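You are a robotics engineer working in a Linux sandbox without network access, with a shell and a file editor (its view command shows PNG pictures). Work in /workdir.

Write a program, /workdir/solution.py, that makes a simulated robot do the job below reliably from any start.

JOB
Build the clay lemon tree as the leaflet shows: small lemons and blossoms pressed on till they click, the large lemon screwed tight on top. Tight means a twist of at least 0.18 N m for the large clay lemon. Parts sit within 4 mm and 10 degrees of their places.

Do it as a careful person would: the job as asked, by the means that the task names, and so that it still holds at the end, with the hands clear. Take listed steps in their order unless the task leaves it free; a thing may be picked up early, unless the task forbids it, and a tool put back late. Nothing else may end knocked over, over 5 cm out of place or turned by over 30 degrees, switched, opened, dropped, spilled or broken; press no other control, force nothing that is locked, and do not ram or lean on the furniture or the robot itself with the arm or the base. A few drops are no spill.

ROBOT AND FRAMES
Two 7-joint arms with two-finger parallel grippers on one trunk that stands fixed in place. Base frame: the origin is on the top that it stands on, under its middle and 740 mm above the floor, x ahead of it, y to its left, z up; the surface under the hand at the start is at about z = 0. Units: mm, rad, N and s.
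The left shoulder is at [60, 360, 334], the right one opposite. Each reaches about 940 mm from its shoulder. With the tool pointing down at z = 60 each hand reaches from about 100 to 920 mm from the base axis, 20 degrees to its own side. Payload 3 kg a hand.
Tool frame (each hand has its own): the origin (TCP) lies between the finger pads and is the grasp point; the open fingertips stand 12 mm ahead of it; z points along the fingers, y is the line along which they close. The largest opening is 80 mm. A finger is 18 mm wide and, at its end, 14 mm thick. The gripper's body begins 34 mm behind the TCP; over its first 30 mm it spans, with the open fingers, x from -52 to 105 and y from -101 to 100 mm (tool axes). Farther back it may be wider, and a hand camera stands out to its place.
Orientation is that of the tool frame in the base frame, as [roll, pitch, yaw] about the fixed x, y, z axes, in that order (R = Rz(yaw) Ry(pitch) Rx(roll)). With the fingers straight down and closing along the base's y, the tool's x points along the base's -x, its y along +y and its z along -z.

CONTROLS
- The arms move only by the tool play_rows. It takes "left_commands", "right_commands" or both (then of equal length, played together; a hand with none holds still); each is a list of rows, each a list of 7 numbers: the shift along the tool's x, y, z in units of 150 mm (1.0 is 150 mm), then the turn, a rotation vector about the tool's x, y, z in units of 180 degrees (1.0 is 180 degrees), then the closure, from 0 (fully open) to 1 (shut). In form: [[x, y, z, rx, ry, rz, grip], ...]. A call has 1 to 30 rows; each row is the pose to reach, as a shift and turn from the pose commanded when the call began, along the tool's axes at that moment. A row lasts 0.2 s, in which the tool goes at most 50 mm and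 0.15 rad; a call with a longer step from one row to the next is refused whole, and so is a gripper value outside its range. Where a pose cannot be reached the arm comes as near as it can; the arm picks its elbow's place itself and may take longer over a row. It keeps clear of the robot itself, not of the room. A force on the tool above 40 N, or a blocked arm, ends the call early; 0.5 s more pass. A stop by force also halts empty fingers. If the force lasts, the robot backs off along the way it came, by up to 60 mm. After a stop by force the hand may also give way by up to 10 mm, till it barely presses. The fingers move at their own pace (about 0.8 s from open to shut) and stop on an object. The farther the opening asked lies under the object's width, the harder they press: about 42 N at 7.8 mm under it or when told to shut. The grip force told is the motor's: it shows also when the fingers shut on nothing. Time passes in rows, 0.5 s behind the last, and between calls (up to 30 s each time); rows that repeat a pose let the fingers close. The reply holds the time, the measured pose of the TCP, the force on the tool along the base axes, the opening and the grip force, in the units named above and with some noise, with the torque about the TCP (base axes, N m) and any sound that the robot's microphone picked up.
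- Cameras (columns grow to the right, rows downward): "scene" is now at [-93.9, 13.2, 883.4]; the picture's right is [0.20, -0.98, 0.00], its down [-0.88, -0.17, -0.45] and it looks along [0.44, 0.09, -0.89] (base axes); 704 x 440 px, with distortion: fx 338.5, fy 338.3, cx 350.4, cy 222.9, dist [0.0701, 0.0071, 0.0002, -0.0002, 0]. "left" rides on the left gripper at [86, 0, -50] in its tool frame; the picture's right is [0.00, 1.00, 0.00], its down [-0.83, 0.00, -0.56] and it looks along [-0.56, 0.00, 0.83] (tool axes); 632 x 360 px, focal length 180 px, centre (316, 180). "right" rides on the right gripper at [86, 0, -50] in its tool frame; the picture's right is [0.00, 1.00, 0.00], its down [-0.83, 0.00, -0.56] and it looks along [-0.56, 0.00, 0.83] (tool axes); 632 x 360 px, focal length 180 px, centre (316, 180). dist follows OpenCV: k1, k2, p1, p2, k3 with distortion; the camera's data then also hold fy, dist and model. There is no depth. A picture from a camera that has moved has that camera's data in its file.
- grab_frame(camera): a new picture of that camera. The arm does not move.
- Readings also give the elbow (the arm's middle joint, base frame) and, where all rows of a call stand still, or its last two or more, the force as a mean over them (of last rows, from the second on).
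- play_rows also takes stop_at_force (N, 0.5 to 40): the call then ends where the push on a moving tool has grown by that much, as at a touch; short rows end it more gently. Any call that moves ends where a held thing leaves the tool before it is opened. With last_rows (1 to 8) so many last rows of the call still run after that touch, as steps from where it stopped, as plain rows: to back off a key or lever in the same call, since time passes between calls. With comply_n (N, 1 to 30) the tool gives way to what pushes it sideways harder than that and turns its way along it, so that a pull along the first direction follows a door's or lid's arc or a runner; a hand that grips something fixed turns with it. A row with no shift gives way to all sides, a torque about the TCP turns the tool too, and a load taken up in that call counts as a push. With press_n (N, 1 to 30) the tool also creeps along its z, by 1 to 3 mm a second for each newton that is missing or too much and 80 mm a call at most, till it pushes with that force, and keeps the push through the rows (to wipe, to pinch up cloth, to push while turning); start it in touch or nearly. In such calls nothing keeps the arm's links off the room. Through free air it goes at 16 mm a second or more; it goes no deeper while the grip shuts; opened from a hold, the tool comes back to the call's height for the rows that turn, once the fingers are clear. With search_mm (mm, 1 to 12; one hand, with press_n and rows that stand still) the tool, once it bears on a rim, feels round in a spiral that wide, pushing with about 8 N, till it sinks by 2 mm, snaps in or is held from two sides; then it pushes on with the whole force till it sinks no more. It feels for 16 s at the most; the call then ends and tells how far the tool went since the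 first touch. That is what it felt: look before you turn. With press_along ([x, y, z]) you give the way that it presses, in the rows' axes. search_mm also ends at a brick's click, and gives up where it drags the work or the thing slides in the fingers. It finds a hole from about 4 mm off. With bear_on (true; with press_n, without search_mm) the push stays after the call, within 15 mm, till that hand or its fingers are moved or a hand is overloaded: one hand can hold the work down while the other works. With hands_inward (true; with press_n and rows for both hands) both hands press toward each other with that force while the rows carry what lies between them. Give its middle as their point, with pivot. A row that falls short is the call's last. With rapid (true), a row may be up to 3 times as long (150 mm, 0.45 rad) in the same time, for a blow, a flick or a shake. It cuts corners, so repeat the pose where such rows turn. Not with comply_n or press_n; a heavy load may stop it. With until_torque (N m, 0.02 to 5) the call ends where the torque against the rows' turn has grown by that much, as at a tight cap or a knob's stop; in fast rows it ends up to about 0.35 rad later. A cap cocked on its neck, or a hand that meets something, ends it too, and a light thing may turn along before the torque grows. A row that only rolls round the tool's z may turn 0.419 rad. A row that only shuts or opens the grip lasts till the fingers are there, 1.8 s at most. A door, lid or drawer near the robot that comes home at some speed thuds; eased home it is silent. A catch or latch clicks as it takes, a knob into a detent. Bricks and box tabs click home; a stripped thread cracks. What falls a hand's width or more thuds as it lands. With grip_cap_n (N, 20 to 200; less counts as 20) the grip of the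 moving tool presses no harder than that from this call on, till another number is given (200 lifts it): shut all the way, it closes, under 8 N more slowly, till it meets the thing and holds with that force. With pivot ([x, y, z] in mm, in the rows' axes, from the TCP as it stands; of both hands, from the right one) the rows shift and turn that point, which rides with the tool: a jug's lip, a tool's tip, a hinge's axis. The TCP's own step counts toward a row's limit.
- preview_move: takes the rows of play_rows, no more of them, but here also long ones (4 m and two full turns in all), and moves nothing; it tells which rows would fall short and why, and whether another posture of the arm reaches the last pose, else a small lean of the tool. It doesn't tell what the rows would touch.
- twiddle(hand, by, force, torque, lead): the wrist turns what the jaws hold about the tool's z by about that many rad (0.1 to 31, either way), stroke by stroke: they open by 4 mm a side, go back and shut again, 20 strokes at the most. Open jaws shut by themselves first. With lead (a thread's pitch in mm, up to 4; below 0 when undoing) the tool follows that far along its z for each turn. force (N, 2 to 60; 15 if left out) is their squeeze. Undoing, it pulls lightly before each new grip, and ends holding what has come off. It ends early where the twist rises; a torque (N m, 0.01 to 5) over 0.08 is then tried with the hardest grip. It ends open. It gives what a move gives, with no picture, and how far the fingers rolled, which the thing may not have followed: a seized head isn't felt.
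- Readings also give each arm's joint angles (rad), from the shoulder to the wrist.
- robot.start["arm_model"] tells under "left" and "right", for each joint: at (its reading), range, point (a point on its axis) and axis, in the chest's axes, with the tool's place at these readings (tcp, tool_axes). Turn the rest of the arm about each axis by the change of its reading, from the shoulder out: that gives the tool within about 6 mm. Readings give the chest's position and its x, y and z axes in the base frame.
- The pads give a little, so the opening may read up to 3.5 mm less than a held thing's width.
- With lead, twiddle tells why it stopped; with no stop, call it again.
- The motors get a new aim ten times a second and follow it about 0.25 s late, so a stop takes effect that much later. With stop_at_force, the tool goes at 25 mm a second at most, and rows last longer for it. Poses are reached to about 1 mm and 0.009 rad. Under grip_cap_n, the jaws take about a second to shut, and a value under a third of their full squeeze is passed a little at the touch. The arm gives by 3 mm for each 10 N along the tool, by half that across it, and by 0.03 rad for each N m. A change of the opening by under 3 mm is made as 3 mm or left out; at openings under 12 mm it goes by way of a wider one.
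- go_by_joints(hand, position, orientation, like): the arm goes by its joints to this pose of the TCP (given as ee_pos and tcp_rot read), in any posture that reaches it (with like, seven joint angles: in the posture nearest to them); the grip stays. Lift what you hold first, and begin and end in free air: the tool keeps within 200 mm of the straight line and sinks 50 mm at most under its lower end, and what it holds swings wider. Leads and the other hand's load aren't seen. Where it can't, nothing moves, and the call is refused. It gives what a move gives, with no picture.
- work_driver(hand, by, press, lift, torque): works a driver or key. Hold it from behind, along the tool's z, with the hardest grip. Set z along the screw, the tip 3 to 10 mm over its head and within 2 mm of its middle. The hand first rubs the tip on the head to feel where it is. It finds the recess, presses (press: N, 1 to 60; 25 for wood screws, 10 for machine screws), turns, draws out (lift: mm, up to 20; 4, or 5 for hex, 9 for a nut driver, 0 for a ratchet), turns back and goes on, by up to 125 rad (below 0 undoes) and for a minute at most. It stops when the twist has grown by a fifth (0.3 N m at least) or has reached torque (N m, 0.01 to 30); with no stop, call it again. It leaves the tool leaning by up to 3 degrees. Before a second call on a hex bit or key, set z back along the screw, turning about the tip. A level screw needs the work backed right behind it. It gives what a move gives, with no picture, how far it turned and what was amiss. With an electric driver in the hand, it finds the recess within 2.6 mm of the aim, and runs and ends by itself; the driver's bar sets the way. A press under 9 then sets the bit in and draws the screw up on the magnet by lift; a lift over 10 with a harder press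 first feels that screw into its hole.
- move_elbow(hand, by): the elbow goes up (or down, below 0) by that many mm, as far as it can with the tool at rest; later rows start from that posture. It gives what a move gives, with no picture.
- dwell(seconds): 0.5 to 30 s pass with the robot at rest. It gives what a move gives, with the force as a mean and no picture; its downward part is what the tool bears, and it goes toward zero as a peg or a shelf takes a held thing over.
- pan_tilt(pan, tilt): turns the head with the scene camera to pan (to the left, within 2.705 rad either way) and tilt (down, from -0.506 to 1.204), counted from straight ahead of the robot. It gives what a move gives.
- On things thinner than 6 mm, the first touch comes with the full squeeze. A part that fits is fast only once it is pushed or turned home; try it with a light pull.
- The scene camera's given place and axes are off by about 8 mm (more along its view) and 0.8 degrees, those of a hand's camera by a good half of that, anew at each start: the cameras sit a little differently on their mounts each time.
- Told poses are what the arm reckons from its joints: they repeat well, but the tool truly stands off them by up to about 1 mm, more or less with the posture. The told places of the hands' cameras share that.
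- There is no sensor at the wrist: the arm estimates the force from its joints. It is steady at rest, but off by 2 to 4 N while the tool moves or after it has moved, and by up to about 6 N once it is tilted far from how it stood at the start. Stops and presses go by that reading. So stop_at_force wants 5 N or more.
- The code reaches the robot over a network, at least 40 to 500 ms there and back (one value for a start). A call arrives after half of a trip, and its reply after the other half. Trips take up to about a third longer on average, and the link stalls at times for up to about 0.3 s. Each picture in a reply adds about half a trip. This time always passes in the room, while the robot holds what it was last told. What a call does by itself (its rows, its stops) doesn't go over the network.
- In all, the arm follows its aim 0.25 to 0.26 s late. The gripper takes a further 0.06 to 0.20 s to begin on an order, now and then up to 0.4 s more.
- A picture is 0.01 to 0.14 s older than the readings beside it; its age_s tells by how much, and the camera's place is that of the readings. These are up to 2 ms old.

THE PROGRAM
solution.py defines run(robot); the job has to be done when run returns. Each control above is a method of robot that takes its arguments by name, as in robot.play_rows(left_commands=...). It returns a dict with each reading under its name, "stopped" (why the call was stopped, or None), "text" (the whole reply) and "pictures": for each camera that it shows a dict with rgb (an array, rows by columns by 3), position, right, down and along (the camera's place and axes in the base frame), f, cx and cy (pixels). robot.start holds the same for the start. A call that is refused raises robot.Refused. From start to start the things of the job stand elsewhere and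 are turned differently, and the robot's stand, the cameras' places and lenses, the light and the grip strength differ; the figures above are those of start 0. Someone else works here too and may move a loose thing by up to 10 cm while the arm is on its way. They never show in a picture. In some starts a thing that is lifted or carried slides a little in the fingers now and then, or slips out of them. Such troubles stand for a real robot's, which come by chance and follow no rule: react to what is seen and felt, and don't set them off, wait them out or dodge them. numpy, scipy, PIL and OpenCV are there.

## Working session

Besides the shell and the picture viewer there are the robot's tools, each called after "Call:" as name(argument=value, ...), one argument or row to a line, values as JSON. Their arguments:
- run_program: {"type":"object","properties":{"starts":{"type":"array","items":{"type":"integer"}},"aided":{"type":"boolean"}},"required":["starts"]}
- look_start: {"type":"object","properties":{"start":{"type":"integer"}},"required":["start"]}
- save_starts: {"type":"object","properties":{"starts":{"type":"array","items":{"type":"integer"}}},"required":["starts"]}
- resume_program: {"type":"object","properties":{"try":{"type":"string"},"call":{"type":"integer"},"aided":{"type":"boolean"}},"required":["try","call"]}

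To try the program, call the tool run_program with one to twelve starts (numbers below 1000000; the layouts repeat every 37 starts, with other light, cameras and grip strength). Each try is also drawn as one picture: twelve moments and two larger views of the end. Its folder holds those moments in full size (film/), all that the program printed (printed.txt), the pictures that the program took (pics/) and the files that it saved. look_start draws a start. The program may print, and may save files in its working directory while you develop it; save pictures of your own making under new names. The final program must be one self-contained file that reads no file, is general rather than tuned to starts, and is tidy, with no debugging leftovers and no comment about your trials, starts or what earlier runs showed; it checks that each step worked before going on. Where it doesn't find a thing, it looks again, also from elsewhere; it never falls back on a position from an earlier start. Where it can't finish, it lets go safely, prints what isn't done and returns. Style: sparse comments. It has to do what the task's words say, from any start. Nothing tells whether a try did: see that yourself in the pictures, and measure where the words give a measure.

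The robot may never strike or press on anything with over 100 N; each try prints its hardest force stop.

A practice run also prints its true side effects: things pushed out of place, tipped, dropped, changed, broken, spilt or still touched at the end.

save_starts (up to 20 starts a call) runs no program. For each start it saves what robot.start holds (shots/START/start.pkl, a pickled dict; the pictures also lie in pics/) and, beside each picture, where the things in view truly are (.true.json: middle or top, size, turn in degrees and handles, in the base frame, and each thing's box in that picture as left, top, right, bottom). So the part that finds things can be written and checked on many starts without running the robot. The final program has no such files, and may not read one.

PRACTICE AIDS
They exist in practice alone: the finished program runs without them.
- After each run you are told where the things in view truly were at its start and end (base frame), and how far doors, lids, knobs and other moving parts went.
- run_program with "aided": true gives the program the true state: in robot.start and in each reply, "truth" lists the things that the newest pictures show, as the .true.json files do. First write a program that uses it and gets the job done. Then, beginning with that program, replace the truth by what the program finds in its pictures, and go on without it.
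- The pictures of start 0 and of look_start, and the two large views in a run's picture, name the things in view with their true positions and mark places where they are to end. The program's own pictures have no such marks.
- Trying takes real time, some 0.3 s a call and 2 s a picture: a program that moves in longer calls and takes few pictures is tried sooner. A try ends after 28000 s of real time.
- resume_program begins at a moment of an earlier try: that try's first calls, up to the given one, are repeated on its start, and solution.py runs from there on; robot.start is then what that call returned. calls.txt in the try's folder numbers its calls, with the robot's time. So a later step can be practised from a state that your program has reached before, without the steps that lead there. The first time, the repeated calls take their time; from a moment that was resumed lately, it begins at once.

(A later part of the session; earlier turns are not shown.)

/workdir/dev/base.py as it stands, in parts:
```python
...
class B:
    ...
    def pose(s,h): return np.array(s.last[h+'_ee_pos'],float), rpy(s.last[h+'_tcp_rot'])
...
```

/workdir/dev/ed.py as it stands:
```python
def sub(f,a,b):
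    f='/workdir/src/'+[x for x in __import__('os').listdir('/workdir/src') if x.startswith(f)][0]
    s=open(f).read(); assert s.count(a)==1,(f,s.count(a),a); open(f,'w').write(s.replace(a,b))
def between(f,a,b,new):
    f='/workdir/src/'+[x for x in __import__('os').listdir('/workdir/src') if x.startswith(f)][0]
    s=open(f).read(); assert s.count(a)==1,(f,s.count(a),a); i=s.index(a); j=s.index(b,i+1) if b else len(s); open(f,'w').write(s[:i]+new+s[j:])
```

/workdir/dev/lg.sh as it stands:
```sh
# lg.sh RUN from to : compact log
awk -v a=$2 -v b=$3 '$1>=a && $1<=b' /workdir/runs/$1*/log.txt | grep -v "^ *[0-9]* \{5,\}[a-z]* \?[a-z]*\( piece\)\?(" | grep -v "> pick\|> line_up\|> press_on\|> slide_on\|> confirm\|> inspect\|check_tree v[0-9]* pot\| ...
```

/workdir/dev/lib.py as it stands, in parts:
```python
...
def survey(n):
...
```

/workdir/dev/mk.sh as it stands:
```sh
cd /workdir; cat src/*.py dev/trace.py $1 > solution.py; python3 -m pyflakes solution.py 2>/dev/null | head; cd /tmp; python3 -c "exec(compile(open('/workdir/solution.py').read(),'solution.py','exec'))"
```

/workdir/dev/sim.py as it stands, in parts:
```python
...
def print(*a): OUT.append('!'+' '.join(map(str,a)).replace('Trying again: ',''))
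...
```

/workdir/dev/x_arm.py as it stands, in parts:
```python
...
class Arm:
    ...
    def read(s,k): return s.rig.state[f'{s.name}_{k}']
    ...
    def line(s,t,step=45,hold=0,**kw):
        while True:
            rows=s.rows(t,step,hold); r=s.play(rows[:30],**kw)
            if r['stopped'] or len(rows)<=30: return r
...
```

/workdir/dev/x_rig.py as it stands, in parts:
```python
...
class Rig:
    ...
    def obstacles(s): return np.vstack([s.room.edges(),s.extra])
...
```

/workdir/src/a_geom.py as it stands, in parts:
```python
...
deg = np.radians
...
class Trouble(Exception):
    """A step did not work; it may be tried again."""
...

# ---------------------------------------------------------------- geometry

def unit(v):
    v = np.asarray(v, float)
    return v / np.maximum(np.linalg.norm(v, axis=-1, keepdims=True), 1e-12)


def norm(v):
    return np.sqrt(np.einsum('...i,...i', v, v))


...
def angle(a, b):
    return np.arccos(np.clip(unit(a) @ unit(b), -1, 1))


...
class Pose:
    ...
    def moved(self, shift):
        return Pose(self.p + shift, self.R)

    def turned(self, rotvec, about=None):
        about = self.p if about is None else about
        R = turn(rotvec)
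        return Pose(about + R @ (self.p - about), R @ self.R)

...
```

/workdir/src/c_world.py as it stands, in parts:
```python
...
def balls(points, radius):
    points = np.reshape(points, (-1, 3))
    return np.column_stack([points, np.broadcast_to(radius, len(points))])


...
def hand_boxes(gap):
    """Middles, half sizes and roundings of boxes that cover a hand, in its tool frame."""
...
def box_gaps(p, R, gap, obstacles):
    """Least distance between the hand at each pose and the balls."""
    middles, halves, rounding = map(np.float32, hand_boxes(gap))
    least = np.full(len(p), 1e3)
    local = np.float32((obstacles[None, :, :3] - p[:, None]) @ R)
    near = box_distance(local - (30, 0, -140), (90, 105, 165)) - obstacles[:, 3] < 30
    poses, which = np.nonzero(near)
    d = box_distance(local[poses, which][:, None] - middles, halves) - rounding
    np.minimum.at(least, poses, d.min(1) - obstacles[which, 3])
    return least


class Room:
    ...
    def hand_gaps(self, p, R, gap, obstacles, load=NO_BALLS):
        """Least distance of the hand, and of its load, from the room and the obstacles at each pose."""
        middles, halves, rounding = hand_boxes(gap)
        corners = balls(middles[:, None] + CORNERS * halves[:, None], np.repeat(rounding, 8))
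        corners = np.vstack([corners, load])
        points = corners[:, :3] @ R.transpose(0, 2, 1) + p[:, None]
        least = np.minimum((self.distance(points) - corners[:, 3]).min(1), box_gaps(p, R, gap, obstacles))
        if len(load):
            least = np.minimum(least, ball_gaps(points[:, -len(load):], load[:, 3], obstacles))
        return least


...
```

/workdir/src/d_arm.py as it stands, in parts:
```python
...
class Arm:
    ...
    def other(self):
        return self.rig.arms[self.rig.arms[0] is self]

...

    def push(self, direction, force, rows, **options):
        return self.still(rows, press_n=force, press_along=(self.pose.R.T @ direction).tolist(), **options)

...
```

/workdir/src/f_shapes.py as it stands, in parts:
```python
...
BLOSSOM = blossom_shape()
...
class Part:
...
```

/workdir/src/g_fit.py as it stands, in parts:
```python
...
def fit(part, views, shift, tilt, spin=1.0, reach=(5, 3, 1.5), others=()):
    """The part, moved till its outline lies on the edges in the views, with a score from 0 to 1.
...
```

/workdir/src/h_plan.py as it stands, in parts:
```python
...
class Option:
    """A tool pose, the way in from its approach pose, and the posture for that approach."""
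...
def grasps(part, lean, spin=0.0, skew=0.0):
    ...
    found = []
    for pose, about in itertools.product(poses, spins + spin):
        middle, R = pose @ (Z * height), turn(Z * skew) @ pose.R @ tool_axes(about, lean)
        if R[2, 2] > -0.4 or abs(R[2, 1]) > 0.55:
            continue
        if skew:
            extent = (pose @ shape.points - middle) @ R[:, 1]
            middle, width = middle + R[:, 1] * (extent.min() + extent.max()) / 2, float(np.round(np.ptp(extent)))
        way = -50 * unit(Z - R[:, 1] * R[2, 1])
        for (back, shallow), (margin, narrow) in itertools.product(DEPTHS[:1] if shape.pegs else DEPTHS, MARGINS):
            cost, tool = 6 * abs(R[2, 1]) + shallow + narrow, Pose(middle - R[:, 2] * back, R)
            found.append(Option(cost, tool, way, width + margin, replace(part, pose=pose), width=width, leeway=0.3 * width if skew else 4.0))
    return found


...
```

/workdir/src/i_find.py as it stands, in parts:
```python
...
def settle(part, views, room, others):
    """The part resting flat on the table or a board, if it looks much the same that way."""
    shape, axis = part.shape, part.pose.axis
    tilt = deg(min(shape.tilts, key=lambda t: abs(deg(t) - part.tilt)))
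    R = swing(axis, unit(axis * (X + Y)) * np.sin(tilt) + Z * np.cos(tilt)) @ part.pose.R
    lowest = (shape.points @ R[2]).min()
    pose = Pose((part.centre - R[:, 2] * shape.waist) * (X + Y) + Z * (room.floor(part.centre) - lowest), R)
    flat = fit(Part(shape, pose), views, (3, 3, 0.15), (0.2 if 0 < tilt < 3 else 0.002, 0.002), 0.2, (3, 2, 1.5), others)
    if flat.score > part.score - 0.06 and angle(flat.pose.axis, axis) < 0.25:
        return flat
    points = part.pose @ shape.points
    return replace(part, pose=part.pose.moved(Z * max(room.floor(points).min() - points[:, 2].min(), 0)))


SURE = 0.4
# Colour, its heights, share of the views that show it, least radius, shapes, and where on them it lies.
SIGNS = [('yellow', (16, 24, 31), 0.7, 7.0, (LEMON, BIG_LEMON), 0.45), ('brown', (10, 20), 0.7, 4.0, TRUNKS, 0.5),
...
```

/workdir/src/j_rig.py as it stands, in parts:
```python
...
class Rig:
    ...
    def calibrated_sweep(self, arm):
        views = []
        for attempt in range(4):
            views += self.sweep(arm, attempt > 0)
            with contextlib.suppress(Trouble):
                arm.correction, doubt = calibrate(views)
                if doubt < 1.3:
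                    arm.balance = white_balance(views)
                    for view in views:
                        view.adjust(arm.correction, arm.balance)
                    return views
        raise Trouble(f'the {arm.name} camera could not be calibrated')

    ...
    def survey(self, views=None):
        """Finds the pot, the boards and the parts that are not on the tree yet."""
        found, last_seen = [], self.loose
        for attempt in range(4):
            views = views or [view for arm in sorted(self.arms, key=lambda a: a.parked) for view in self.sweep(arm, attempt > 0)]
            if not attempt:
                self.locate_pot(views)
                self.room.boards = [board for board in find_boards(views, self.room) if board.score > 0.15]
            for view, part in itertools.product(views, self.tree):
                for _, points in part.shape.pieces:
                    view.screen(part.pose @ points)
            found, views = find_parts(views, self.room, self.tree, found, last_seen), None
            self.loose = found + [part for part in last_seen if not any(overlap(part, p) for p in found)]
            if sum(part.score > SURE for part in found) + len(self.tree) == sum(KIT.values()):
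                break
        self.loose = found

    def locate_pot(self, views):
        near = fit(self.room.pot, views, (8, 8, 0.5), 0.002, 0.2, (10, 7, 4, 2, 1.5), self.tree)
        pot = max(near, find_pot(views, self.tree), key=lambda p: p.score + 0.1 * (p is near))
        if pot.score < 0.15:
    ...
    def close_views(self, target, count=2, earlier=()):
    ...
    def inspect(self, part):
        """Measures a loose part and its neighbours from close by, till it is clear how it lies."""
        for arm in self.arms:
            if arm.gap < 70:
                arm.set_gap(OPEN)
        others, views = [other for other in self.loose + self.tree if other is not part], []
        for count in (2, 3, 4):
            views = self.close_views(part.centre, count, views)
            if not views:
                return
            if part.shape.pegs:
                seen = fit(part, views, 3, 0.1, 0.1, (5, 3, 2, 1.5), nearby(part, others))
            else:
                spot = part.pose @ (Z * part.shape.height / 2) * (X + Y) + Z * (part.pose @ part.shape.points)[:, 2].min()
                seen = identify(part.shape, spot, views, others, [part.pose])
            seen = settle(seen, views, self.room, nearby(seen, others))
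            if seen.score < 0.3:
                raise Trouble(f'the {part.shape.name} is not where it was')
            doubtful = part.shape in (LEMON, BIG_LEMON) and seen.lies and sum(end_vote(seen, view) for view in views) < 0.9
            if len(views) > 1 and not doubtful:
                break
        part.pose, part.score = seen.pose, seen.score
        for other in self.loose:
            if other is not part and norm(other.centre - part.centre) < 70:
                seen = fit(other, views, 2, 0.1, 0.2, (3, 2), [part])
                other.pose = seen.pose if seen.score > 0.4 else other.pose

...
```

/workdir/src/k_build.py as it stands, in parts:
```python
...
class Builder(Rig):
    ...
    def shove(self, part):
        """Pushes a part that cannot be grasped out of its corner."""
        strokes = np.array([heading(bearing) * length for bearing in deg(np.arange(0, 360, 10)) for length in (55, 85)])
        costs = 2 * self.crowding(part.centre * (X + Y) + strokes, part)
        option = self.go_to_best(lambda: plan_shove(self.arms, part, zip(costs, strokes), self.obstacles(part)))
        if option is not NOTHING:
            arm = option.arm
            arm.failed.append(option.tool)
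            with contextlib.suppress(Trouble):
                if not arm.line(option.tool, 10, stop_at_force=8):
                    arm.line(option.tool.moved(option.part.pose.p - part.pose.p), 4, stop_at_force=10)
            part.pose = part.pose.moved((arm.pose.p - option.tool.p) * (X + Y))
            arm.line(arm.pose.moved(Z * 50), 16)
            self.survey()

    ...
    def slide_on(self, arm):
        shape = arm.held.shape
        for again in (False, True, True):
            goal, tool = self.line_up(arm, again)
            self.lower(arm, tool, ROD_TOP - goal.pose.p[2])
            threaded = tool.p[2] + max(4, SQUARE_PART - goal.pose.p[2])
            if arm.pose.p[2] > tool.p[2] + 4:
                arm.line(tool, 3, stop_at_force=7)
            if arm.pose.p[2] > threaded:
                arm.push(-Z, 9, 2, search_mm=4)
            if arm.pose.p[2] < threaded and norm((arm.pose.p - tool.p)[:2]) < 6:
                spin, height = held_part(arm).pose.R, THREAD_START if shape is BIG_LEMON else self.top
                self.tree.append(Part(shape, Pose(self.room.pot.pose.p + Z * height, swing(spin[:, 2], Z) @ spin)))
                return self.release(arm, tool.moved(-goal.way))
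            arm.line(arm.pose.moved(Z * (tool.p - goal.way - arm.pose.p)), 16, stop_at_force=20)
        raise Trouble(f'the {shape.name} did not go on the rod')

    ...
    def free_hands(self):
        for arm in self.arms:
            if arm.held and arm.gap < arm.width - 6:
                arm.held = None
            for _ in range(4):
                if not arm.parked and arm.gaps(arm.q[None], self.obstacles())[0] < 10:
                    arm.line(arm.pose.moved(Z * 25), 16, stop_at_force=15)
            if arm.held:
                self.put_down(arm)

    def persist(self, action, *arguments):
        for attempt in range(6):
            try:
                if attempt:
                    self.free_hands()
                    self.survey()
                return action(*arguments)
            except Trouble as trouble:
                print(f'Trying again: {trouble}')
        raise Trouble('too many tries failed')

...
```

View /tmp/m.png

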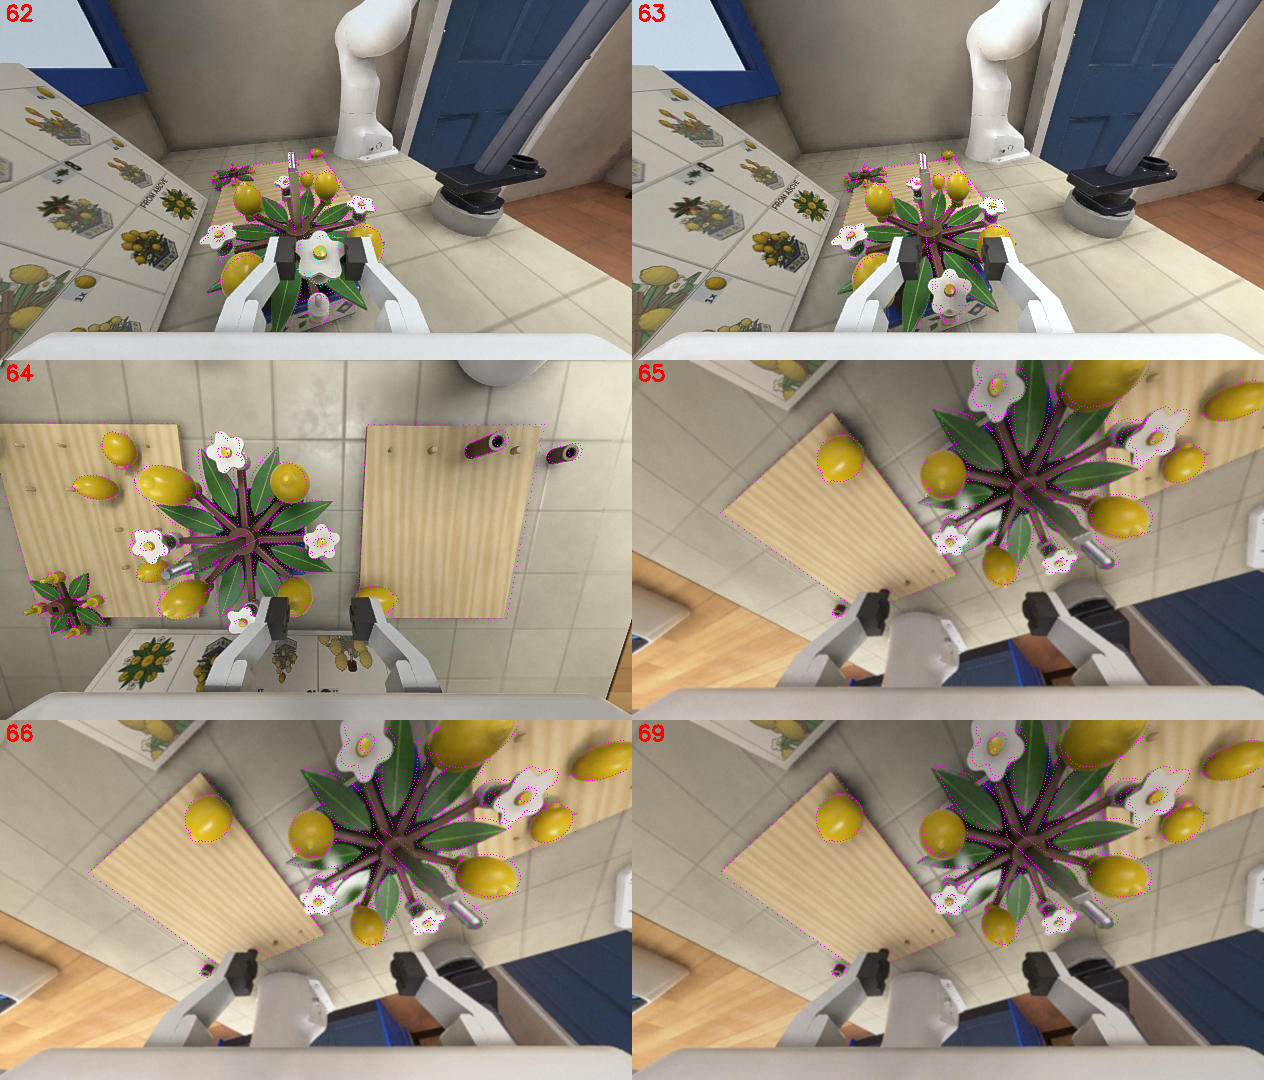

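```bash
cd /workdir && awk '$1>=322 && $1<=347' runs/035_start23/log.txt | grep "inspect\|pick\|grip_cap" | sed 's/ \+/ /g' | cut -c1-170; python3 - <<'E'
import glob,re,collections,numpy as np
S=collections.defaultdict(list); low=[]
for f in sorted(glob.glob('runs/03[135]_*/log.txt')):
    for l in open(f):
        m=re.match(r' *(\d+) {5,}([a-z ]+)\((.*?)\) t(\d+).* s(0\.\d+)$',l)
        if m and m[2]!='board':
            S[m[2]].append(float(m[5]))
            if float(m[5])<.47: low.append((f[5:16],m[1],m[2],m[3],m[4],m[5]))
for k,v in S.items(): print(k,len(v),np.percentile(v,[0,1,5,25,50]).round(2))
for l in low[:30]: print(*l)
I=collections.defaultdict(list)
for f in sorted(glob.glob('runs/03[135]_*/log.txt')):
    for m in re.finditer(r'< inspect v\d+ ([a-z ]+)\(.* s(0\.\d+)',open(f).read()): I[m[1]].append(float(m[2]))
for k,v in I.items(): print('inspect',k,len(v),np.sort(v)[:6],np.median(v))
E
```

```text
 324 > inspect blossom(213.2 -74.5 6.5) t66 h86 y37.1 s0.56
 332 < inspect v60 blossom(213.7 -74.0 6.8) t68 h91 y150.9 s0.60 err(-0.5 -0.8 -0.7) dtilt 0
 336 > pick blossom(213.7 -74.0 6.8) t68 h91 y150.9 s0.60 opt[left c10.5 (213 -58 20) z(-0.01 0.37 -0.93) x(-0.0 0.9 0.4) g44 lean90]
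 338 fit pick v61 blossom(213.8 -73.5 6.5) t68 h91 y91.4 s0.28 d (0.1 0.4 -0.2) ray 0.0 rot (0.4 0.2 0.1)
 340 . play_rows l {'grip_cap_n': 25} (212.8 -57.5 18.9) F (-0 1 2) gap 27.7
large branch 35 [0.64 0.64 0.66 0.7  0.72]
small branch 72 [0.57 0.63 0.68 0.7  0.72]
small lemon 481 [0.53 0.59 0.73 0.78 0.82]
long trunk piece 92 [0.27 0.29 0.7  0.77 0.8 ]
large lemon 81 [0.7  0.7  0.72 0.75 0.77]
short trunk piece 74 [0.51 0.51 0.52 0.71 0.76]
blossom 216 [0.36 0.37 0.52 0.58 0.6 ]
031_start1/ 1072 long trunk piece -70.2 0.3 13.0 92 0.29
031_start15 802 long trunk piece -66.5 10.5 6.8 86 0.27
033_start52 48 blossom 263.7 -283.1 9.4 4 0.46
035_start23 539 blossom 483.2 142.5 -0.0 50 0.40
035_start23 690 blossom 483.0 142.9 0.6 52 0.36
035_start23 847 blossom 482.7 143.0 1.6 54 0.38
035_start23 986 blossom 483.2 143.0 0.2 53 0.37
035_start23 1129 blossom 483.9 142.3 -0.3 52 0.37
035_start23 1283 blossom 483.4 143.1 -0.6 52 0.39
inspect long trunk piece 55 [0.55 0.55 0.61 0.64 0.64 0.65] 0.7
inspect large branch 30 [0.61 0.62 0.63 0.63 0.68 0.68] 0.72
inspect small lemon 233 [0.6  0.66 0.66 0.66 0.66 0.67] 0.75
inspect blossom 184 [0.4  0.43 0.44 0.45 0.45 0.45] 0.59
inspect small branch 23 [0.68 0.68 0.68 0.69 0.7  0.7 ] 0.72
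inspect short trunk piece 34 [0.58 0.62 0.64 0.65 0.66 0.67] 0.7
inspect large lemon 74 [0.58 0.63 0.63 0.64 0.65 0.66] 0.72
```

```bash
cd /workdir && sed -e "s/for n,f in ((4,'\/workdir\/runs\/033_start41\/ck10.pkl'),.*/for n,f in ((4,'\/workdir\/runs\/035_start41\/ck10.pkl'),):/" /tmp/sh2.py > /tmp/sh4.py && echo "import resource; P('MB',resource.getrusage(0).ru_maxrss/1e3)" >> /tmp/sh4.py && python3 /tmp/sh4.py && cat > /tmp/e2.py <<'E'
exec(open('/workdir/dev/ed.py').read())
sub('c','''        middles, halves, rounding = hand_boxes(gap)
        corners = balls(''','''        if len(p) > 100:
            return np.concatenate([self.hand_gaps(p[k:k + 100], R[k:k + 100], gap, obstacles, load) for k in range(0, len(p), 100)])
        middles, halves, rounding = hand_boxes(gap)
        corners = balls(''')
sub('c','''    local = np.float32((obstacles[None''','''    obstacles = obstacles[norm(obstacles[:, :3] - p.mean(0)) - obstacles[:, 3] < norm(p - p.mean(0)).max() + 340]
    local = np.float32((obstacles[None''')
sub('h','''            found.append(Option(cost, tool, way, width + margin, replace(part, pose=pose), width=width, leeway=0.3 * width if skew else 4.0))
''','''            found.append(Option(cost, tool, way, width + margin, taken, width=width, leeway=0.3 * width if skew else 4.0))
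''')
sub('h','''        way = -50 * unit(Z - R[:, 1] * R[2, 1])
''','''        way, taken = -50 * unit(Z - R[:, 1] * R[2, 1]), part if shape is BLOSSOM else replace(part, pose=pose)
''')
sub('k','''        for attempt in range(4):
            views = views if views and not attempt else self.close_views(part.centre)
            fits = [fit(replace(part, pose=part.pose.moved(Z * rise)), views, 1.2, 0.06, 0.1, (4, 2.5, 1.5), others) for rise in rises]
            seen = max(fits, key=lambda p: p.score + 0.08 * (p is fits[0]))
''','''        guesses = [part.pose.moved(Z * rise).turned(Z * spin) for rise in rises for spin in deg([0, 24, 48] if part.shape is BLOSSOM else [0])]
        for attempt in range(4):
            views = views if views and not attempt else self.close_views(part.centre)
            fits = [fit(replace(part, pose=pose), views, 1.2, 0.06, 0.1, (4, 2.5, 1.5), others) for pose in guesses]
            seen = max(fits, key=lambda p: p.score + 0.08 * (p is fits[0]))
''')
sub('i','SURE = 0.4\n','SURE = 0.45\n')
E
python3 /tmp/e2.py; python3 /tmp/sh4.py
```

```text
4 blossom [ 152. -279.   14.] 12 18.786852856971198
   left tcp [ 34. -17.  18.] z [-0.26 -0.22 -0.94] y [ 0.64 -0.77  0.  ] to [  98. -214.   14.]
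   all [ 8.  8.  8.  9.  9.  9. 10. 11. 14.] column [ 8.  7.  7.  7.  7.  7.  8.  9. 12.]
   then 26.844315542905584 inf
MB 394.872
4 blossom [ 152. -279.   14.] 7 18.786852856971198
   left tcp [ 34. -17.  18.] z [-0.26 -0.22 -0.94] y [ 0.64 -0.77  0.  ] to [  98. -214.   14.]
   all [ 8.  8.  8.  9.  9.  9. 10. 11. 14.] column [ 8.  7.  7.  7.  7.  7.  8.  9. 12.]
   then 27.044254695810935 inf
MB 125.856
```

```bash
cd /workdir && sh dev/lg.sh 035_start51 340 386 150 | grep -v "^ *[0-9]* \(sl\|blossom\|board\|SB\|large\|long\|short\)"; echo ......; sh dev/lg.sh 035_start51 570 900 150 | grep -v "^ *[0-9]* \(sl\|blossom\|board\|SB\|large\|long\|short\)\|REFUSED\|POSTURE\|locate_pot\|survey\|genexpr" | head -60
```

```text
 340 < inspect v65 blossom(178.3 -308.5 8.6) t70 s0.57 err(1.3 0.7 -2.2) dtilt -1 BAD
 348 < inspect v67 blossom(178.3 -308.7 8.4) t69 s0.58 err(1.3 0.8 -2.1) dtilt -0 BAD
 357 < inspect v69 blossom(130.4 -217.7 23.8) t177 s0.62 err(0.2 0.7 -2.3) dtilt 3
 361 approach opt[left c23.1 (130 -218 23) z(-0.20 -0.48 -0.86) g31 lean150] 
 363 fit pick v70 blossom(131.0 -217.4 23.5) t176 s0.21 d (0.5 0.1 -0.3) rot (-0.5 0.3 -1.8)
 364 . l {saf: 8} (130.6 -217.8 22.6) F (-1 1 1) gap 30.7
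 365 . l {grip_cap_n: 25} (131.0 -217.7 24.2) F (-1 1 3) gap 15.1
 366 > put_down left
 370 approach opt[left c20.5 (338 292 26) z(-0.53 0.56 -0.64) g24 lean150] 
 372 truth held err(1.4 0.5 1.3) dtilt -1
 372 fit hold v71 blossom(335.9 294.4 75.3) t100 s0.48 d (-1.4 2.5 -0.2) rot (-0.0 0.1 -0.3)
 373 . l {saf: 6} (337.5 293.1 26.8) F (1 2 0) gap 15.1 touch
 384 ! add Trouble(the blossom is not where it was)
 384 > free_hands
 384 > survey
......
 575 < inspect v110 blossom(171.9 -287.6 6.3) t68 s0.49 err(1.7 0.8 0.7) dtilt 2
 575 > shove blossom(171.9 -287.6 6.3) t68 s0.49
 594 approach opt[left c23.7 (178 -325 32) z(-0.52 -0.09 -0.85) g0 lean-100] FAILED
 611 approach opt[left c24.5 (173 -326 31) z(-0.82 -0.14 -0.56) g0 lean124] FAILED
 613 approach opt[left c28.0 (181 -313 31) z(-0.83 0.00 -0.56) g0 lean124] 
 614 . l {saf: 8} (181.2 -312.9 31.3) F (0 1 0) gap 0.0
 666 < inspect v124 blossom(162.0 -267.6 6.4) t68 s0.57 err(0.7 0.2 -0.3) dtilt 2
 674 < inspect v126 blossom(162.1 -267.5 6.3) t68 s0.56 err(0.5 0.2 -0.3) dtilt 2
 692 approach opt[left c29.1 (152 -264 16) z(-0.05 -0.37 -0.93) g32 lean-22] FAILED
 710 approach opt[left c28.9 (154 -264 16) z(-0.37 -0.05 -0.93) g45 lean-89] FAILED
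 713 approach opt[left c36.0 (158 -263 16) z(-0.70 -0.09 -0.71) g45 lean112] 
 715 fit pick v127 blossom(161.9 -267.0 6.3) t68 s0.60 d (-0.2 0.1 -0.0) rot (-2.1 0.2 2.3)
 716 . l {saf: 8} (158.0 -263.2 16.4) F (0 1 -0) gap 44.7
 717 . l {grip_cap_n: 25} (157.9 -263.2 16.4) F (0 0 0) gap 25.2
 721 ! pick Trouble(the left arm fell short)
 721 ! add Trouble(the left arm fell short)
 721 > free_hands
 722 . l {saf: 15} (157.9 -263.0 22.6) F (0 1 -1) gap 25.2 left hand out of reach, approached as far as the arm can: row 1 (row 1: the arm would meet 
 723 . l {saf: 15} (157.9 -263.0 22.5) F (0 1 -1) gap 25.2 left hand out of reach, approached as far as the arm can: row 1 (row 1: the arm would meet 
 724 . l {saf: 15} (157.9 -263.0 22.5) F (0 1 -1) gap 25.2 left hand out of reach, approached as far as the arm can: row 1 (row 1: the arm would meet 
 725 . l {saf: 15} (157.9 -263.0 22.5) F (0 1 -1) gap 25.2 left hand out of reach, approached as far as the arm can: row 1 (row 1: the arm would meet 
 725 ! free_hands Trouble(the left arm fell short)
 725 > free_hands
 726 . l {saf: 15} (157.9 -263.1 28.4) F (0 2 -1) gap 25.2 left hand out of reach, approached as far as the arm can: row 1 (row 1: the arm would meet 
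 727 . l {saf: 15} (157.6 -262.9 48.0) F (-1 0 -1) gap 25.2
 728 . l {saf: 15} (158.0 -262.7 73.0) F (-1 1 -1) gap 25.2
 729 . l {saf: 15} (157.6 -262.4 98.0) F (-1 1 -1) gap 25.2
 730 . l {saf: 15} (158.1 -263.4 123.1) F (0 1 -2) gap 25.2
 730 > put_down left
 732 approach opt[left c17.6 (360 -371 20) z(-0.22 -0.41 -0.89) g34 lean112] 
 734 truth held err(-0.3 -1.5 -0.6) dtilt 1
 734 fit hold v128 blossom(368.1 -368.9 62.6) t85 s0.50 d (0.2 -1.5 0.9) rot (0.0 0.1 -0.2)
 735 . l {saf: 6} (360.0 -370.8 21.2) F (-1 2 1) gap 25.2 touch
 779 > add blossom 10
 788 < inspect v142 blossom(369.5 -367.5 6.3) t68 s0.65 err(0.7 1.0 -0.3) dtilt 2
 794 < inspect v144 blossom(369.3 -367.4 6.3) t68 s0.65 err(0.7 1.2 -0.3) dtilt 2
 802 approach opt[right c10.1 (355 -382 19) z(0.28 0.27 -0.92) g44 lean45] 
 804 fit pick v145 blossom(369.3 -367.2 6.6) t68 s0.28 d (0.1 0.1 0.3) rot (-2.2 -2.1 1.3)
 805 . r {saf: 8} (354.0 -382.1 19.3) F (0 2 2) gap 43.9
 806 . r {grip_cap_n: 25} (353.3 -382.2 18.6) F (1 1 3) gap 27.6
 807 > put_down right
 812 approach opt[right c1.5 (363 -376 25) z(-0.67 0.22 -0.71) g37 lean45] 
 814 truth held err(-1.4 -0.6 1.2) dtilt 2
 814 fit hold v146 blossom(358.5 -374.5 54.2) t0 s0.56 d (-1.6 -0.2 3.9) rot (-0.0 -0.1 1.7)
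 815 . r {saf: 6} (363.0 -376.8 25.9) F (1 2 0) gap 27.8 touch
 827 < inspect v148 blossom(360.4 -376.5 2.6) t0 s0.63 err(-0.4 0.5 -2.1) dtilt -0
 830 approach opt[left c2.2 (360 -377 22) z(0.16 -0.19 -0.97) g44 lean15] 
 832 fit pick v149 blossom(360.2 -377.1 2.4) t1 s0.59 d (-0.1 -0.6 -0.2) rot (0.1 0.2 0.1)
 833 . l {saf: 8} (360.2 -377.1 22.2) F (-2 3 -0) gap 43.9
 834 . l {grip_cap_n: 25} (360.2 -377.1 22.2) F (-2 3 -0) gap 27.8
 838 approach opt[left c0.8 (281 34 125) z(0.16 0.23 -0.96) g37 lean15] 
 840 truth held err(-0.2 -0.2 2.1) dtilt -0
 840 fit hold v150 blossom(284.0 36.9 152.0) t3 s0.32 d (1.6 2.5 1.4) rot (-0.3 0.2 0.2)
 842 . l {saf: 6} (281.6 34.0 125.6) F (-1 2 0) gap 27.8
 843 . l {press_n: 9} (281.7 33.6 122.2) F (-1 3 9) gap 27.8 heard: snap
 848 fit in_place v151 blossom(283.2 32.6 105.4) t2 s0.48 d (0.5 0.1 0.6) rot (-2.1 0.4 -0.5)
 848 fit in_place v151 blossom(284.0 35.9 110.3) t1 s0.53 d (1.2 2.6 -1.6) rot (0.3 0.4 -0.2)
 848 > add long trunk 11
 858 < inspect v153 long trunk(219.0 448.7 2.8) t7 s0.55 err(-1.9 0.0 -2.6) dtilt -7 BAD
 861 approach opt[right c5.9 (217 449 21) z(-0.48 0.42 -0.77) g31 lean45] 
```

```bash
cd /workdir && for d in runs/035_* runs/033_*; do echo "$(basename $d | cut -c10-) $(grep -m1 -A3 '> slide_on' $d/log.txt | grep approach | sed 's/.*opt.//; s/ z(.*lean/ lean/; s/([-0-9]* [-0-9]* / (/') pick $(grep -m1 '> pick' $d/log.txt | sed 's/.*) \(t[0-9]*\) .*opt.[a-z]* \(c[0-9.]*\).*/\1 \2/')"; done | paste - - ; sh dev/lg.sh 035_start11 60 146 130 | grep "inspect\|approach\|put_down"
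```

```text
11 right c0.8  (148) lean46]  pick t7 c2.6	16 right c0.5  (123) lean45]  pick t0 c2.7
18 right c0.5  (123) lean46]  pick t0 c2.7	19 left c0.7  (123) lean46]  pick t0 c3.1
20 left c0.7  (125) lean46]  pick t0 c2.7	21 left c0.9  (124) lean45]  pick t0 c5.6
22 left c0.9  (126) lean46]  pick t0 c4.9	23 right c0.7  (146) lean45]  pick t0 c6.2
24 left c0.9  (124) lean45]  pick t1 c4.1	41 right c0.5  (125) lean46]  pick t1 c2.9
51 right c0.5  (124) lean45]  pick t0 c2.9	9 right c0.8  (148) lean46]  pick t0 c4.2
38 right c0.8  (148) lean44]  pick t0 c3.1	41 left c0.4  (123) lean47]  pick t2 c3.7
47 right c0.6  (125) lean45]  pick t0 c3.0	51 right c0.5  (125) lean45]  pick t0 c2.9
52 left c0.9  (125) lean45]  pick t0 c5.7	6 right c0.9  (147) lean45]  pick t0 c4.1
68 left c0.9  (123) lean44]  pick t0 c3.8	8 left c0.8  (124) lean46]  pick t0 c3.8
 126 < inspect v34 long trunk(260.3 411.4 11.3) t7 s0.76 err(-1.3 0.4 -2.2) dtilt -7 BAD
 130 approach opt[right c2.6 (258 413 29) z(-0.53 0.31 -0.79) g38 lean45] 
 138 approach opt[right c0.8 (287 56 148) z(-0.32 -0.64 -0.70) g30 lean46] 
```

```bash
cd /workdir && sh dev/lg.sh 035_start11 138 150 170 | head -14; echo; sh dev/lg.sh 035_start41 64 77 170 | head -14; sed -n '143,148p' runs/035_start11/calls.txt; sh dev/lg.sh 035_start11 0 126 110 | grep "survey\|REFUSED"
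```

```text
 138 approach opt[right c0.8 (287 56 148) z(-0.32 -0.64 -0.70) g30 lean46] 
 140 truth held err(0.6 -0.6 3.0) dtilt 8 BAD
 140 fit hold v36 long trunk(286.7 56.8 223.6) t0 s0.62 d (-0.0 0.2 -1.0) rot (-0.0 0.1 -0.1)
 143 . r {saf: 6} (287.3 56.6 205.2) F (1 1 -2) gap 21.2 touch
 144 . r {saf: 7} (287.9 57.7 202.9) F (0 1 0) gap 21.2 touch
 145 . r {press_n: 9, search_mm: 4} (288.1 58.0 183.6) F (-1 0 -1) gap 21.2 went: [0.7, 0.3, -18.9] it sank and bears again, or is held from two sides
 146 . r (288.1 58.0 183.7) F (-1 -0 -0) gap 30.4 heard: thud
 149 fit in_place v37 long trunk(287.3 58.0 60.4) t3 s0.68 d (0.2 1.0 0.1) rot (2.5 -1.1 -0.1)
 149 fit in_place v37 long trunk(287.0 57.6 68.2) t3 s0.65 d (-0.1 0.5 -0.0) rot (2.9 -1.0 -0.0)
 149 fit in_place v37 long trunk(286.8 57.1 76.2) t3 s0.55 d (-0.2 0.1 -0.1) rot (2.5 -0.7 -0.1)
 149 fit in_place v37 long trunk(286.5 56.7 84.3) t1 s0.45 d (0.1 0.3 0.0) rot (0.7 1.0 0.0)
 149 fit in_place v37 long trunk(286.4 56.3 92.1) t1 s0.40 d (-0.6 -0.3 -0.1) rot (1.1 -0.6 -0.2)
 149 fit in_place v37 long trunk(286.1 55.8 100.1) t2 s0.35 d (-0.4 -0.7 -0.1) rot (1.2 1.0 -0.2)
 149 fit in_place v37 long trunk(286.0 55.4 108.1) t2 s0.34 d (-0.1 -1.1 -0.2) rot (0.8 2.2 0.4)

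 66 approach opt[right c0.5 (359 81 125) z(-0.54 -0.48 -0.69) g31 lean46] 
 68 truth held err(-0.6 -0.0 -0.2) dtilt 3
 68 fit hold v13 long trunk(355.8 78.6 228.1) t0 s0.51 d (-1.8 -1.0 3.8) rot (0.1 -0.1 0.0)
 70 . r {saf: 6} (358.7 79.8 201.6) F (-2 1 -4) gap 21.7 touch
 71 . r {saf: 7} (358.5 79.9 174.8) F (-1 -1 -5) gap 21.7 touch
 72 . r (357.6 80.1 174.6) F (-3 -1 -5) gap 30.7 heard: thud
 75 fit in_place v14 long trunk(356.9 79.4 59.6) t3 s0.67 d (0.1 0.7 0.0) rot (1.7 -2.0 -0.1)
 75 fit in_place v14 long trunk(356.7 79.2 67.5) t2 s0.63 d (-0.1 0.5 -0.1) rot (1.4 -1.8 0.4)
 75 fit in_place v14 long trunk(356.4 78.9 75.6) t1 s0.50 d (-0.0 0.5 -0.0) rot (0.7 -0.6 -0.0)
 75 fit in_place v14 long trunk(356.0 78.8 83.6) t1 s0.46 d (-0.1 0.4 0.0) rot (0.5 0.4 -0.0)
 75 fit in_place v14 long trunk(355.8 78.5 91.5) t1 s0.34 d (-0.3 0.1 -0.0) rot (0.6 0.2 0.1)
 75 fit in_place v14 long trunk(355.5 78.3 99.5) t1 s0.33 d (-0.5 0.3 -0.0) rot (-0.6 0.7 -0.1)
 75 fit in_place v14 long trunk(355.3 78.0 107.4) t0 s0.33 d (-1.1 -0.1 -0.2) rot (-0.1 -0.3 -0.4)
 75 fit in_place v14 long trunk(356.0 78.0 115.5) t4 s0.25 d (-1.3 -0.9 -0.1) rot (2.4 -3.3 -0.1)
143 234.7 s play_rows
144 236.5 s play_rows
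145 237.8 s play_rows
146 242.4 s play_rows
147 243.4 s play_rows
148 244.8 s play_rows
 49 > survey
 119 < survey v32 (-105.0 651.0 0.0) (-171 277) pot(286.8 56.3 0.2) t0 s0.84 [(4.1 -2.2 -3.9), (3.4 -5.8 1.5)]
```

```bash
cd /workdir && cat > /tmp/e3.py <<'E'
exec(open('/workdir/dev/ed.py').read())
sub('a','''# ---------------------------------------------------------------- geometry''','''class Gone(Trouble):
    """A part is not where it was believed to be."""


# ---------------------------------------------------------------- geometry''')
sub('j',"raise Trouble(f'the {part.shape.name} is not where it was')","raise Gone(f'the {part.shape.name} is not where it was')")
sub('j','''                break
        self.loose = found
''','''                break
        self.loose = found
        for part in [part for part in found if part.score < SURE]:
            try:
                self.inspect(part)
            except Gone:
                self.loose.remove(part)
''')
between('i','''    flat = fit(Part(shape, pose), views, (3, 3, 0.15)''','''    points = part.pose @ shape.points''','''    for sink in (0.15, 1.5):
        flat = fit(Part(shape, pose), views, (3, 3, sink), (0.2 if 0 < tilt < 3 else 0.002, 0.002), 0.2, (3, 2, 1.5), others)
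        if flat.score > part.score - 0.06 and angle(flat.pose.axis, axis) < 0.25:
            return flat
''')
sub('d','''    def push(self, direction''','''    def rise(self, height, **options):
        """Goes up, and a little away from the other arm's base if that is near."""
        away = (self.pose.p - self.other.shoulder) * (X + Y)
        return self.line(self.pose.moved(Z * height + unit(away) * 6 * (norm(away) < 200)), 16, **options)

    def push(self, direction''')
sub('k','''                    arm.line(arm.pose.moved(Z * 25), 16, stop_at_force=15)''','''                    arm.rise(25, stop_at_force=15)''')
sub('k','''            arm.line(arm.pose.moved(Z * 50), 16)
            self.survey()''','''            arm.rise(50)
            self.survey()''')
sub('k','''            arm.line(arm.pose.moved(Z * 50), 16)
            if 'torque''','''            arm.rise(50)
            if 'torque''')
sub('k','''            arm.line(arm.pose.moved(Z * (tool.p - goal.way - arm.pose.p)), 16, stop_at_force=20)''','''            arm.rise((tool.p - goal.way - arm.pose.p)[2], stop_at_force=20)''')
sub('k','''            if arm.pose.p[2] < threaded and norm((arm.pose.p - tool.p)[:2]) < 6:
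''','''            if arm.pose.p[2] < threaded and norm((arm.pose.p - tool.p)[:2]) < 6:
                for _ in range(3):
                    if arm.pose.p[2] > tool.p[2] + 10:
                        arm.line(arm.pose.moved(Z * (tool.p - arm.pose.p)), 4, stop_at_force=7)
''')
sub('k','for attempt in range(6):','for attempt in range(10):')
E
python3 /tmp/e3.py && sh dev/mk.sh; sh dev/lg.sh 035_start18 470 490 150 | head -16;  sh dev/lg.sh 035_start24 790 803 150 | tail -12; grep -h -A8 "> tighten" runs/035_start{9,11,16,18,19,20,21,22,24,51}/log.txt | grep twiddle | grep "asked for" | sed 's/.*lead.: 0.8} //; s/stopped: the twist at the wrist rose to the torque asked for//' | cut -c1-120
```

```text
 471 fit pick v95 blossom(233.0 -340.5 6.4) t68 s0.50 d (0.1 -0.3 0.0) rot (0.5 -0.8 0.3)
 472 . l {saf: 8} (239.3 -351.6 18.5) F (1 2 3) gap 44.1
 473 . l {grip_cap_n: 25} (238.6 -352.3 21.0) F (-1 2 6) gap 23.7
 474 > put_down left
 477 approach opt[left c17.8 (369 329 27) z(-0.60 -0.24 -0.76) g33 lean-6] 
 479 truth held err(0.2 -3.8 -3.7) dtilt 19 BAD
 479 fit hold v96 blossom(357.1 318.9 63.9) t70 s0.22 d (-3.4 -1.0 -1.6) rot (0.0 -0.1 -0.1)
 480 . l {saf: 6} (368.3 329.4 28.2) F (-1 -1 4) gap 20.8
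 792 fit <genexpr> v130 SB(301.1 51.5 149.4) t0 s0.64 d (0.5 0.2 -0.1) rot (-0.1 0.5 0.2)
 792 fit <genexpr> v130 SB(301.1 51.4 149.4) t0 s0.63 d (0.5 0.2 -0.1) rot (-0.2 0.4 -8.8)
 792 fit <genexpr> v130 SB(301.1 51.5 149.4) t0 s0.64 d (0.5 0.2 -0.1) rot (0.1 0.4 9.0)
 792 fit in_place v130 short trunk(300.2 51.4 167.0) t2 s0.64 d (0.1 0.8 0.5) rot (-0.4 2.0 -1.0)
 792 > add large lemon 18
 799 POSTURE left (0.62 0.48 -0.00 0.37 -0.02 2.25 -1.17) (0.55 0.36 0.14 0.60 -0.08 2.15 -1.14)
 803 ! add Trouble(the large lemon is not where it was)
 803 > free_hands
 803 > survey
(341.3 37.3 217.8) F (-1 0 2) gap 64.0 fingers rolled: 1.1 strokes: 3 
(286.6 55.9 219.3) F (0 0 1) gap 63.2 fingers rolled: 1.466 strokes: 3 
(325.6 35.4 218.1) F (2 2 -1) gap 63.0 fingers rolled: 1.641 strokes: 3 
(309.0 58.5 215.5) F (1 0 0) gap 63.8 fingers rolled: 1.466 strokes: 3 
(382.0 -112.8 220.4) F (0 -4 -1) gap 63.8 fingers rolled: 1.187 strokes: 3 
(427.4 -109.0 218.2) F (-0 0 -1) gap 63.1 fingers rolled: 1.501 strokes: 3 
(285.3 57.1 217.4) F (1 -2 -1) gap 64.0 fingers rolled: 1.484 strokes: 3 
(282.5 53.3 216.6) F (1 1 1) gap 61.8 fingers rolled: 1.484 strokes: 3 
(299.6 51.8 219.8) F (1 0 -0) gap 63.9 fingers rolled: 1.553 strokes: 3 
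(356.5 27.5 219.1) F (1 0 0) gap 63.2 fingers rolled: 1.117 strokes: 3 
```

```bash
cd /workdir && grep "large lemon(" runs/035_start24/log.txt | sed 's/ \+/ /g; s/opt.*//' | cut -c1-110 | head -12; cat /tmp/tr.py; python3 /tmp/tr.py runs/035_start24 "long trunk" | head -5; python3 /tmp/tr.py runs/035_start9 "long trunk" | head -8; python3 /tmp/tr.py runs/035_start22 "large leafy" | head -4
```

```text
 55 large lemon(165.0 66.5 26.3) t101 h9 y-166.4 s0.78
 104 large lemon(164.6 66.2 24.6) t98 h10 y131.3 s0.79
 142 > inspect large lemon(164.6 66.2 24.6) t98 h10 y131.3 s0.79
 151 < inspect v34 large lemon(165.3 66.2 26.6) t101 h10 y158.8 s0.67 
 155 > pick large lemon(165.3 66.2 26.6) t101 h10 y158.8 s0.67 
 157 fit pick v35 large lemon(165.5 66.7 26.2) t101 h10 y-172.9 s0.69 d (0.3 0.6 -0.3) ray 0.1 rot (0.5 -0.2 0
 170 fit check_hold v36 large lemon(375.9 -389.6 65.1) t90 h-180 y105.6 s0.35 d (1.0 0.2 -5.9) ray 5.7 rot (0.
 792 > inspect large lemon(375.9 -389.8 21.2) t90 h-180 y13.5 s0.00
 845 large lemon(376.1 -361.0 21.9) t91 h172 y-92.9 s0.81
 845 > inspect large lemon(376.1 -361.0 21.9) t91 h172 y-92.9 s0.81
 853 < inspect v146 large lemon(376.8 -361.5 18.6) t85 h172 y164.3 s0.69 
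 857 > pick large lemon(376.8 -361.5 18.6) t85 h172 y164.3 s0.69 
exec(open('/workdir/dev/lib.py').read())
run=sys.argv[1]; last={}
for f in sorted(glob.glob(run+'/v/*.pkl')):
    d=pickle.load(open(f,'rb')); tr=d.get('truth') or []; tr=tr['things'] if isinstance(tr,dict) else tr
    for t in tr:
        if sys.argv[2] in t['name']:
            k=(tuple(t['centre']),t['yaw'])
            if k not in last: print(f[-7:-4],d['hand'],np.round(d['tool'][0]),t['name'],k)
            last[k]=1
000 right [ 330. -268.  297.] long trunk piece ((232.0, 363.0, 27.0), 96.0)
000 right [ 330. -268.  297.] long trunk piece ((298.0, 422.0, 27.0), 78.0)
012 right [265. 364.  93.] long trunk piece ((290.0, 389.0, 27.0), 87.0)
029 left [299.  49. 244.] long trunk piece ((299.0, 51.0, 243.0), -55.0)
030 left [300.  49. 244.] long trunk piece ((300.0, 51.0, 78.0), -56.0)
000 right [ 331. -270.  297.] long trunk piece ((285.0, 446.0, 18.0), 99.0)
000 right [ 331. -270.  297.] long trunk piece ((242.0, 334.0, 27.0), -22.0)
015 right [340.  37. 243.] long trunk piece ((340.0, 37.0, 243.0), 41.0)
016 right [340.  37. 243.] long trunk piece ((340.0, 37.0, 78.0), 41.0)
036 left [273.  13. 170.] long trunk piece ((341.0, 37.0, 78.0), 41.0)
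041 left [318. 105. 170.] long trunk piece ((340.0, 38.0, 78.0), 41.0)
051 left [307. -30. 169.] long trunk piece ((341.0, 38.0, 78.0), 41.0)
063 right [284. 418.  84.] long trunk piece ((345.0, 490.0, 18.0), 104.0)
000 right [ 330. -270.  297.] large leafy branch ((358.0, 273.0, 19.0), -88.0)
021 left [390. 273.  88.] large leafy branch ((332.0, 234.0, 19.0), -88.0)
038 right [283.  54. 244.] large leafy branch ((283.0, 54.0, 235.0), -75.0)
039 right [282.  53. 244.] large leafy branch ((283.0, 53.0, 106.0), -75.0)
```

```bash
cd /workdir && for d in runs/035_*; do echo $(basename $d) $(stat -c %y $d/v/000.png | cut -c12-19) $(stat -c %y $d/log.txt | cut -c12-19) $(stat -c %y $d/film.png | cut -c12-19); done | sort -k2; wc -l runs/035_start41/calls.txt; tail -3 runs/035_start51/calls.txt; grep -c REFUSED runs/035_start41/log.txt; dmesg 2>/dev/null | tail -3
```

```text
035_start24 05:51:52 06:23:01 00:00:00
035_start41 05:51:53 06:12:30 00:00:00
035_start18 05:51:53 06:26:59 00:00:00
035_start16 05:51:55 06:20:33 00:00:00
035_start21 05:52:09 06:16:41 00:00:00
035_start51 05:52:13 06:34:03 00:00:00
035_start19 05:52:15 06:23:50 00:00:00
035_start23 05:52:15 06:29:59 00:00:00
035_start11 05:52:25 06:18:37 00:00:00
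035_start9 05:52:26 06:19:18 00:00:00
035_start22 05:52:30 06:21:51 00:00:00
035_start20 05:52:32 06:18:42 00:00:00
449 runs/035_start41/calls.txt
1096 2077.7 s play_rows
1097 2077.9 s grab_frame
1098 2081.3 s go_by_joints
10
```

```bash
cd /workdir
sh dev/mk.sh && python3 dev/sim.py 32 2>&1 | tail -3
```

```text
32 ok 202s 437c [sl99R-101c15>90] [b175L-135c24>100] lt94R-45c9 sl88R90c11 [sl85R-85c10>90] sl90R-60c9 st1L0c9 [ll99R-120c3>90]
```

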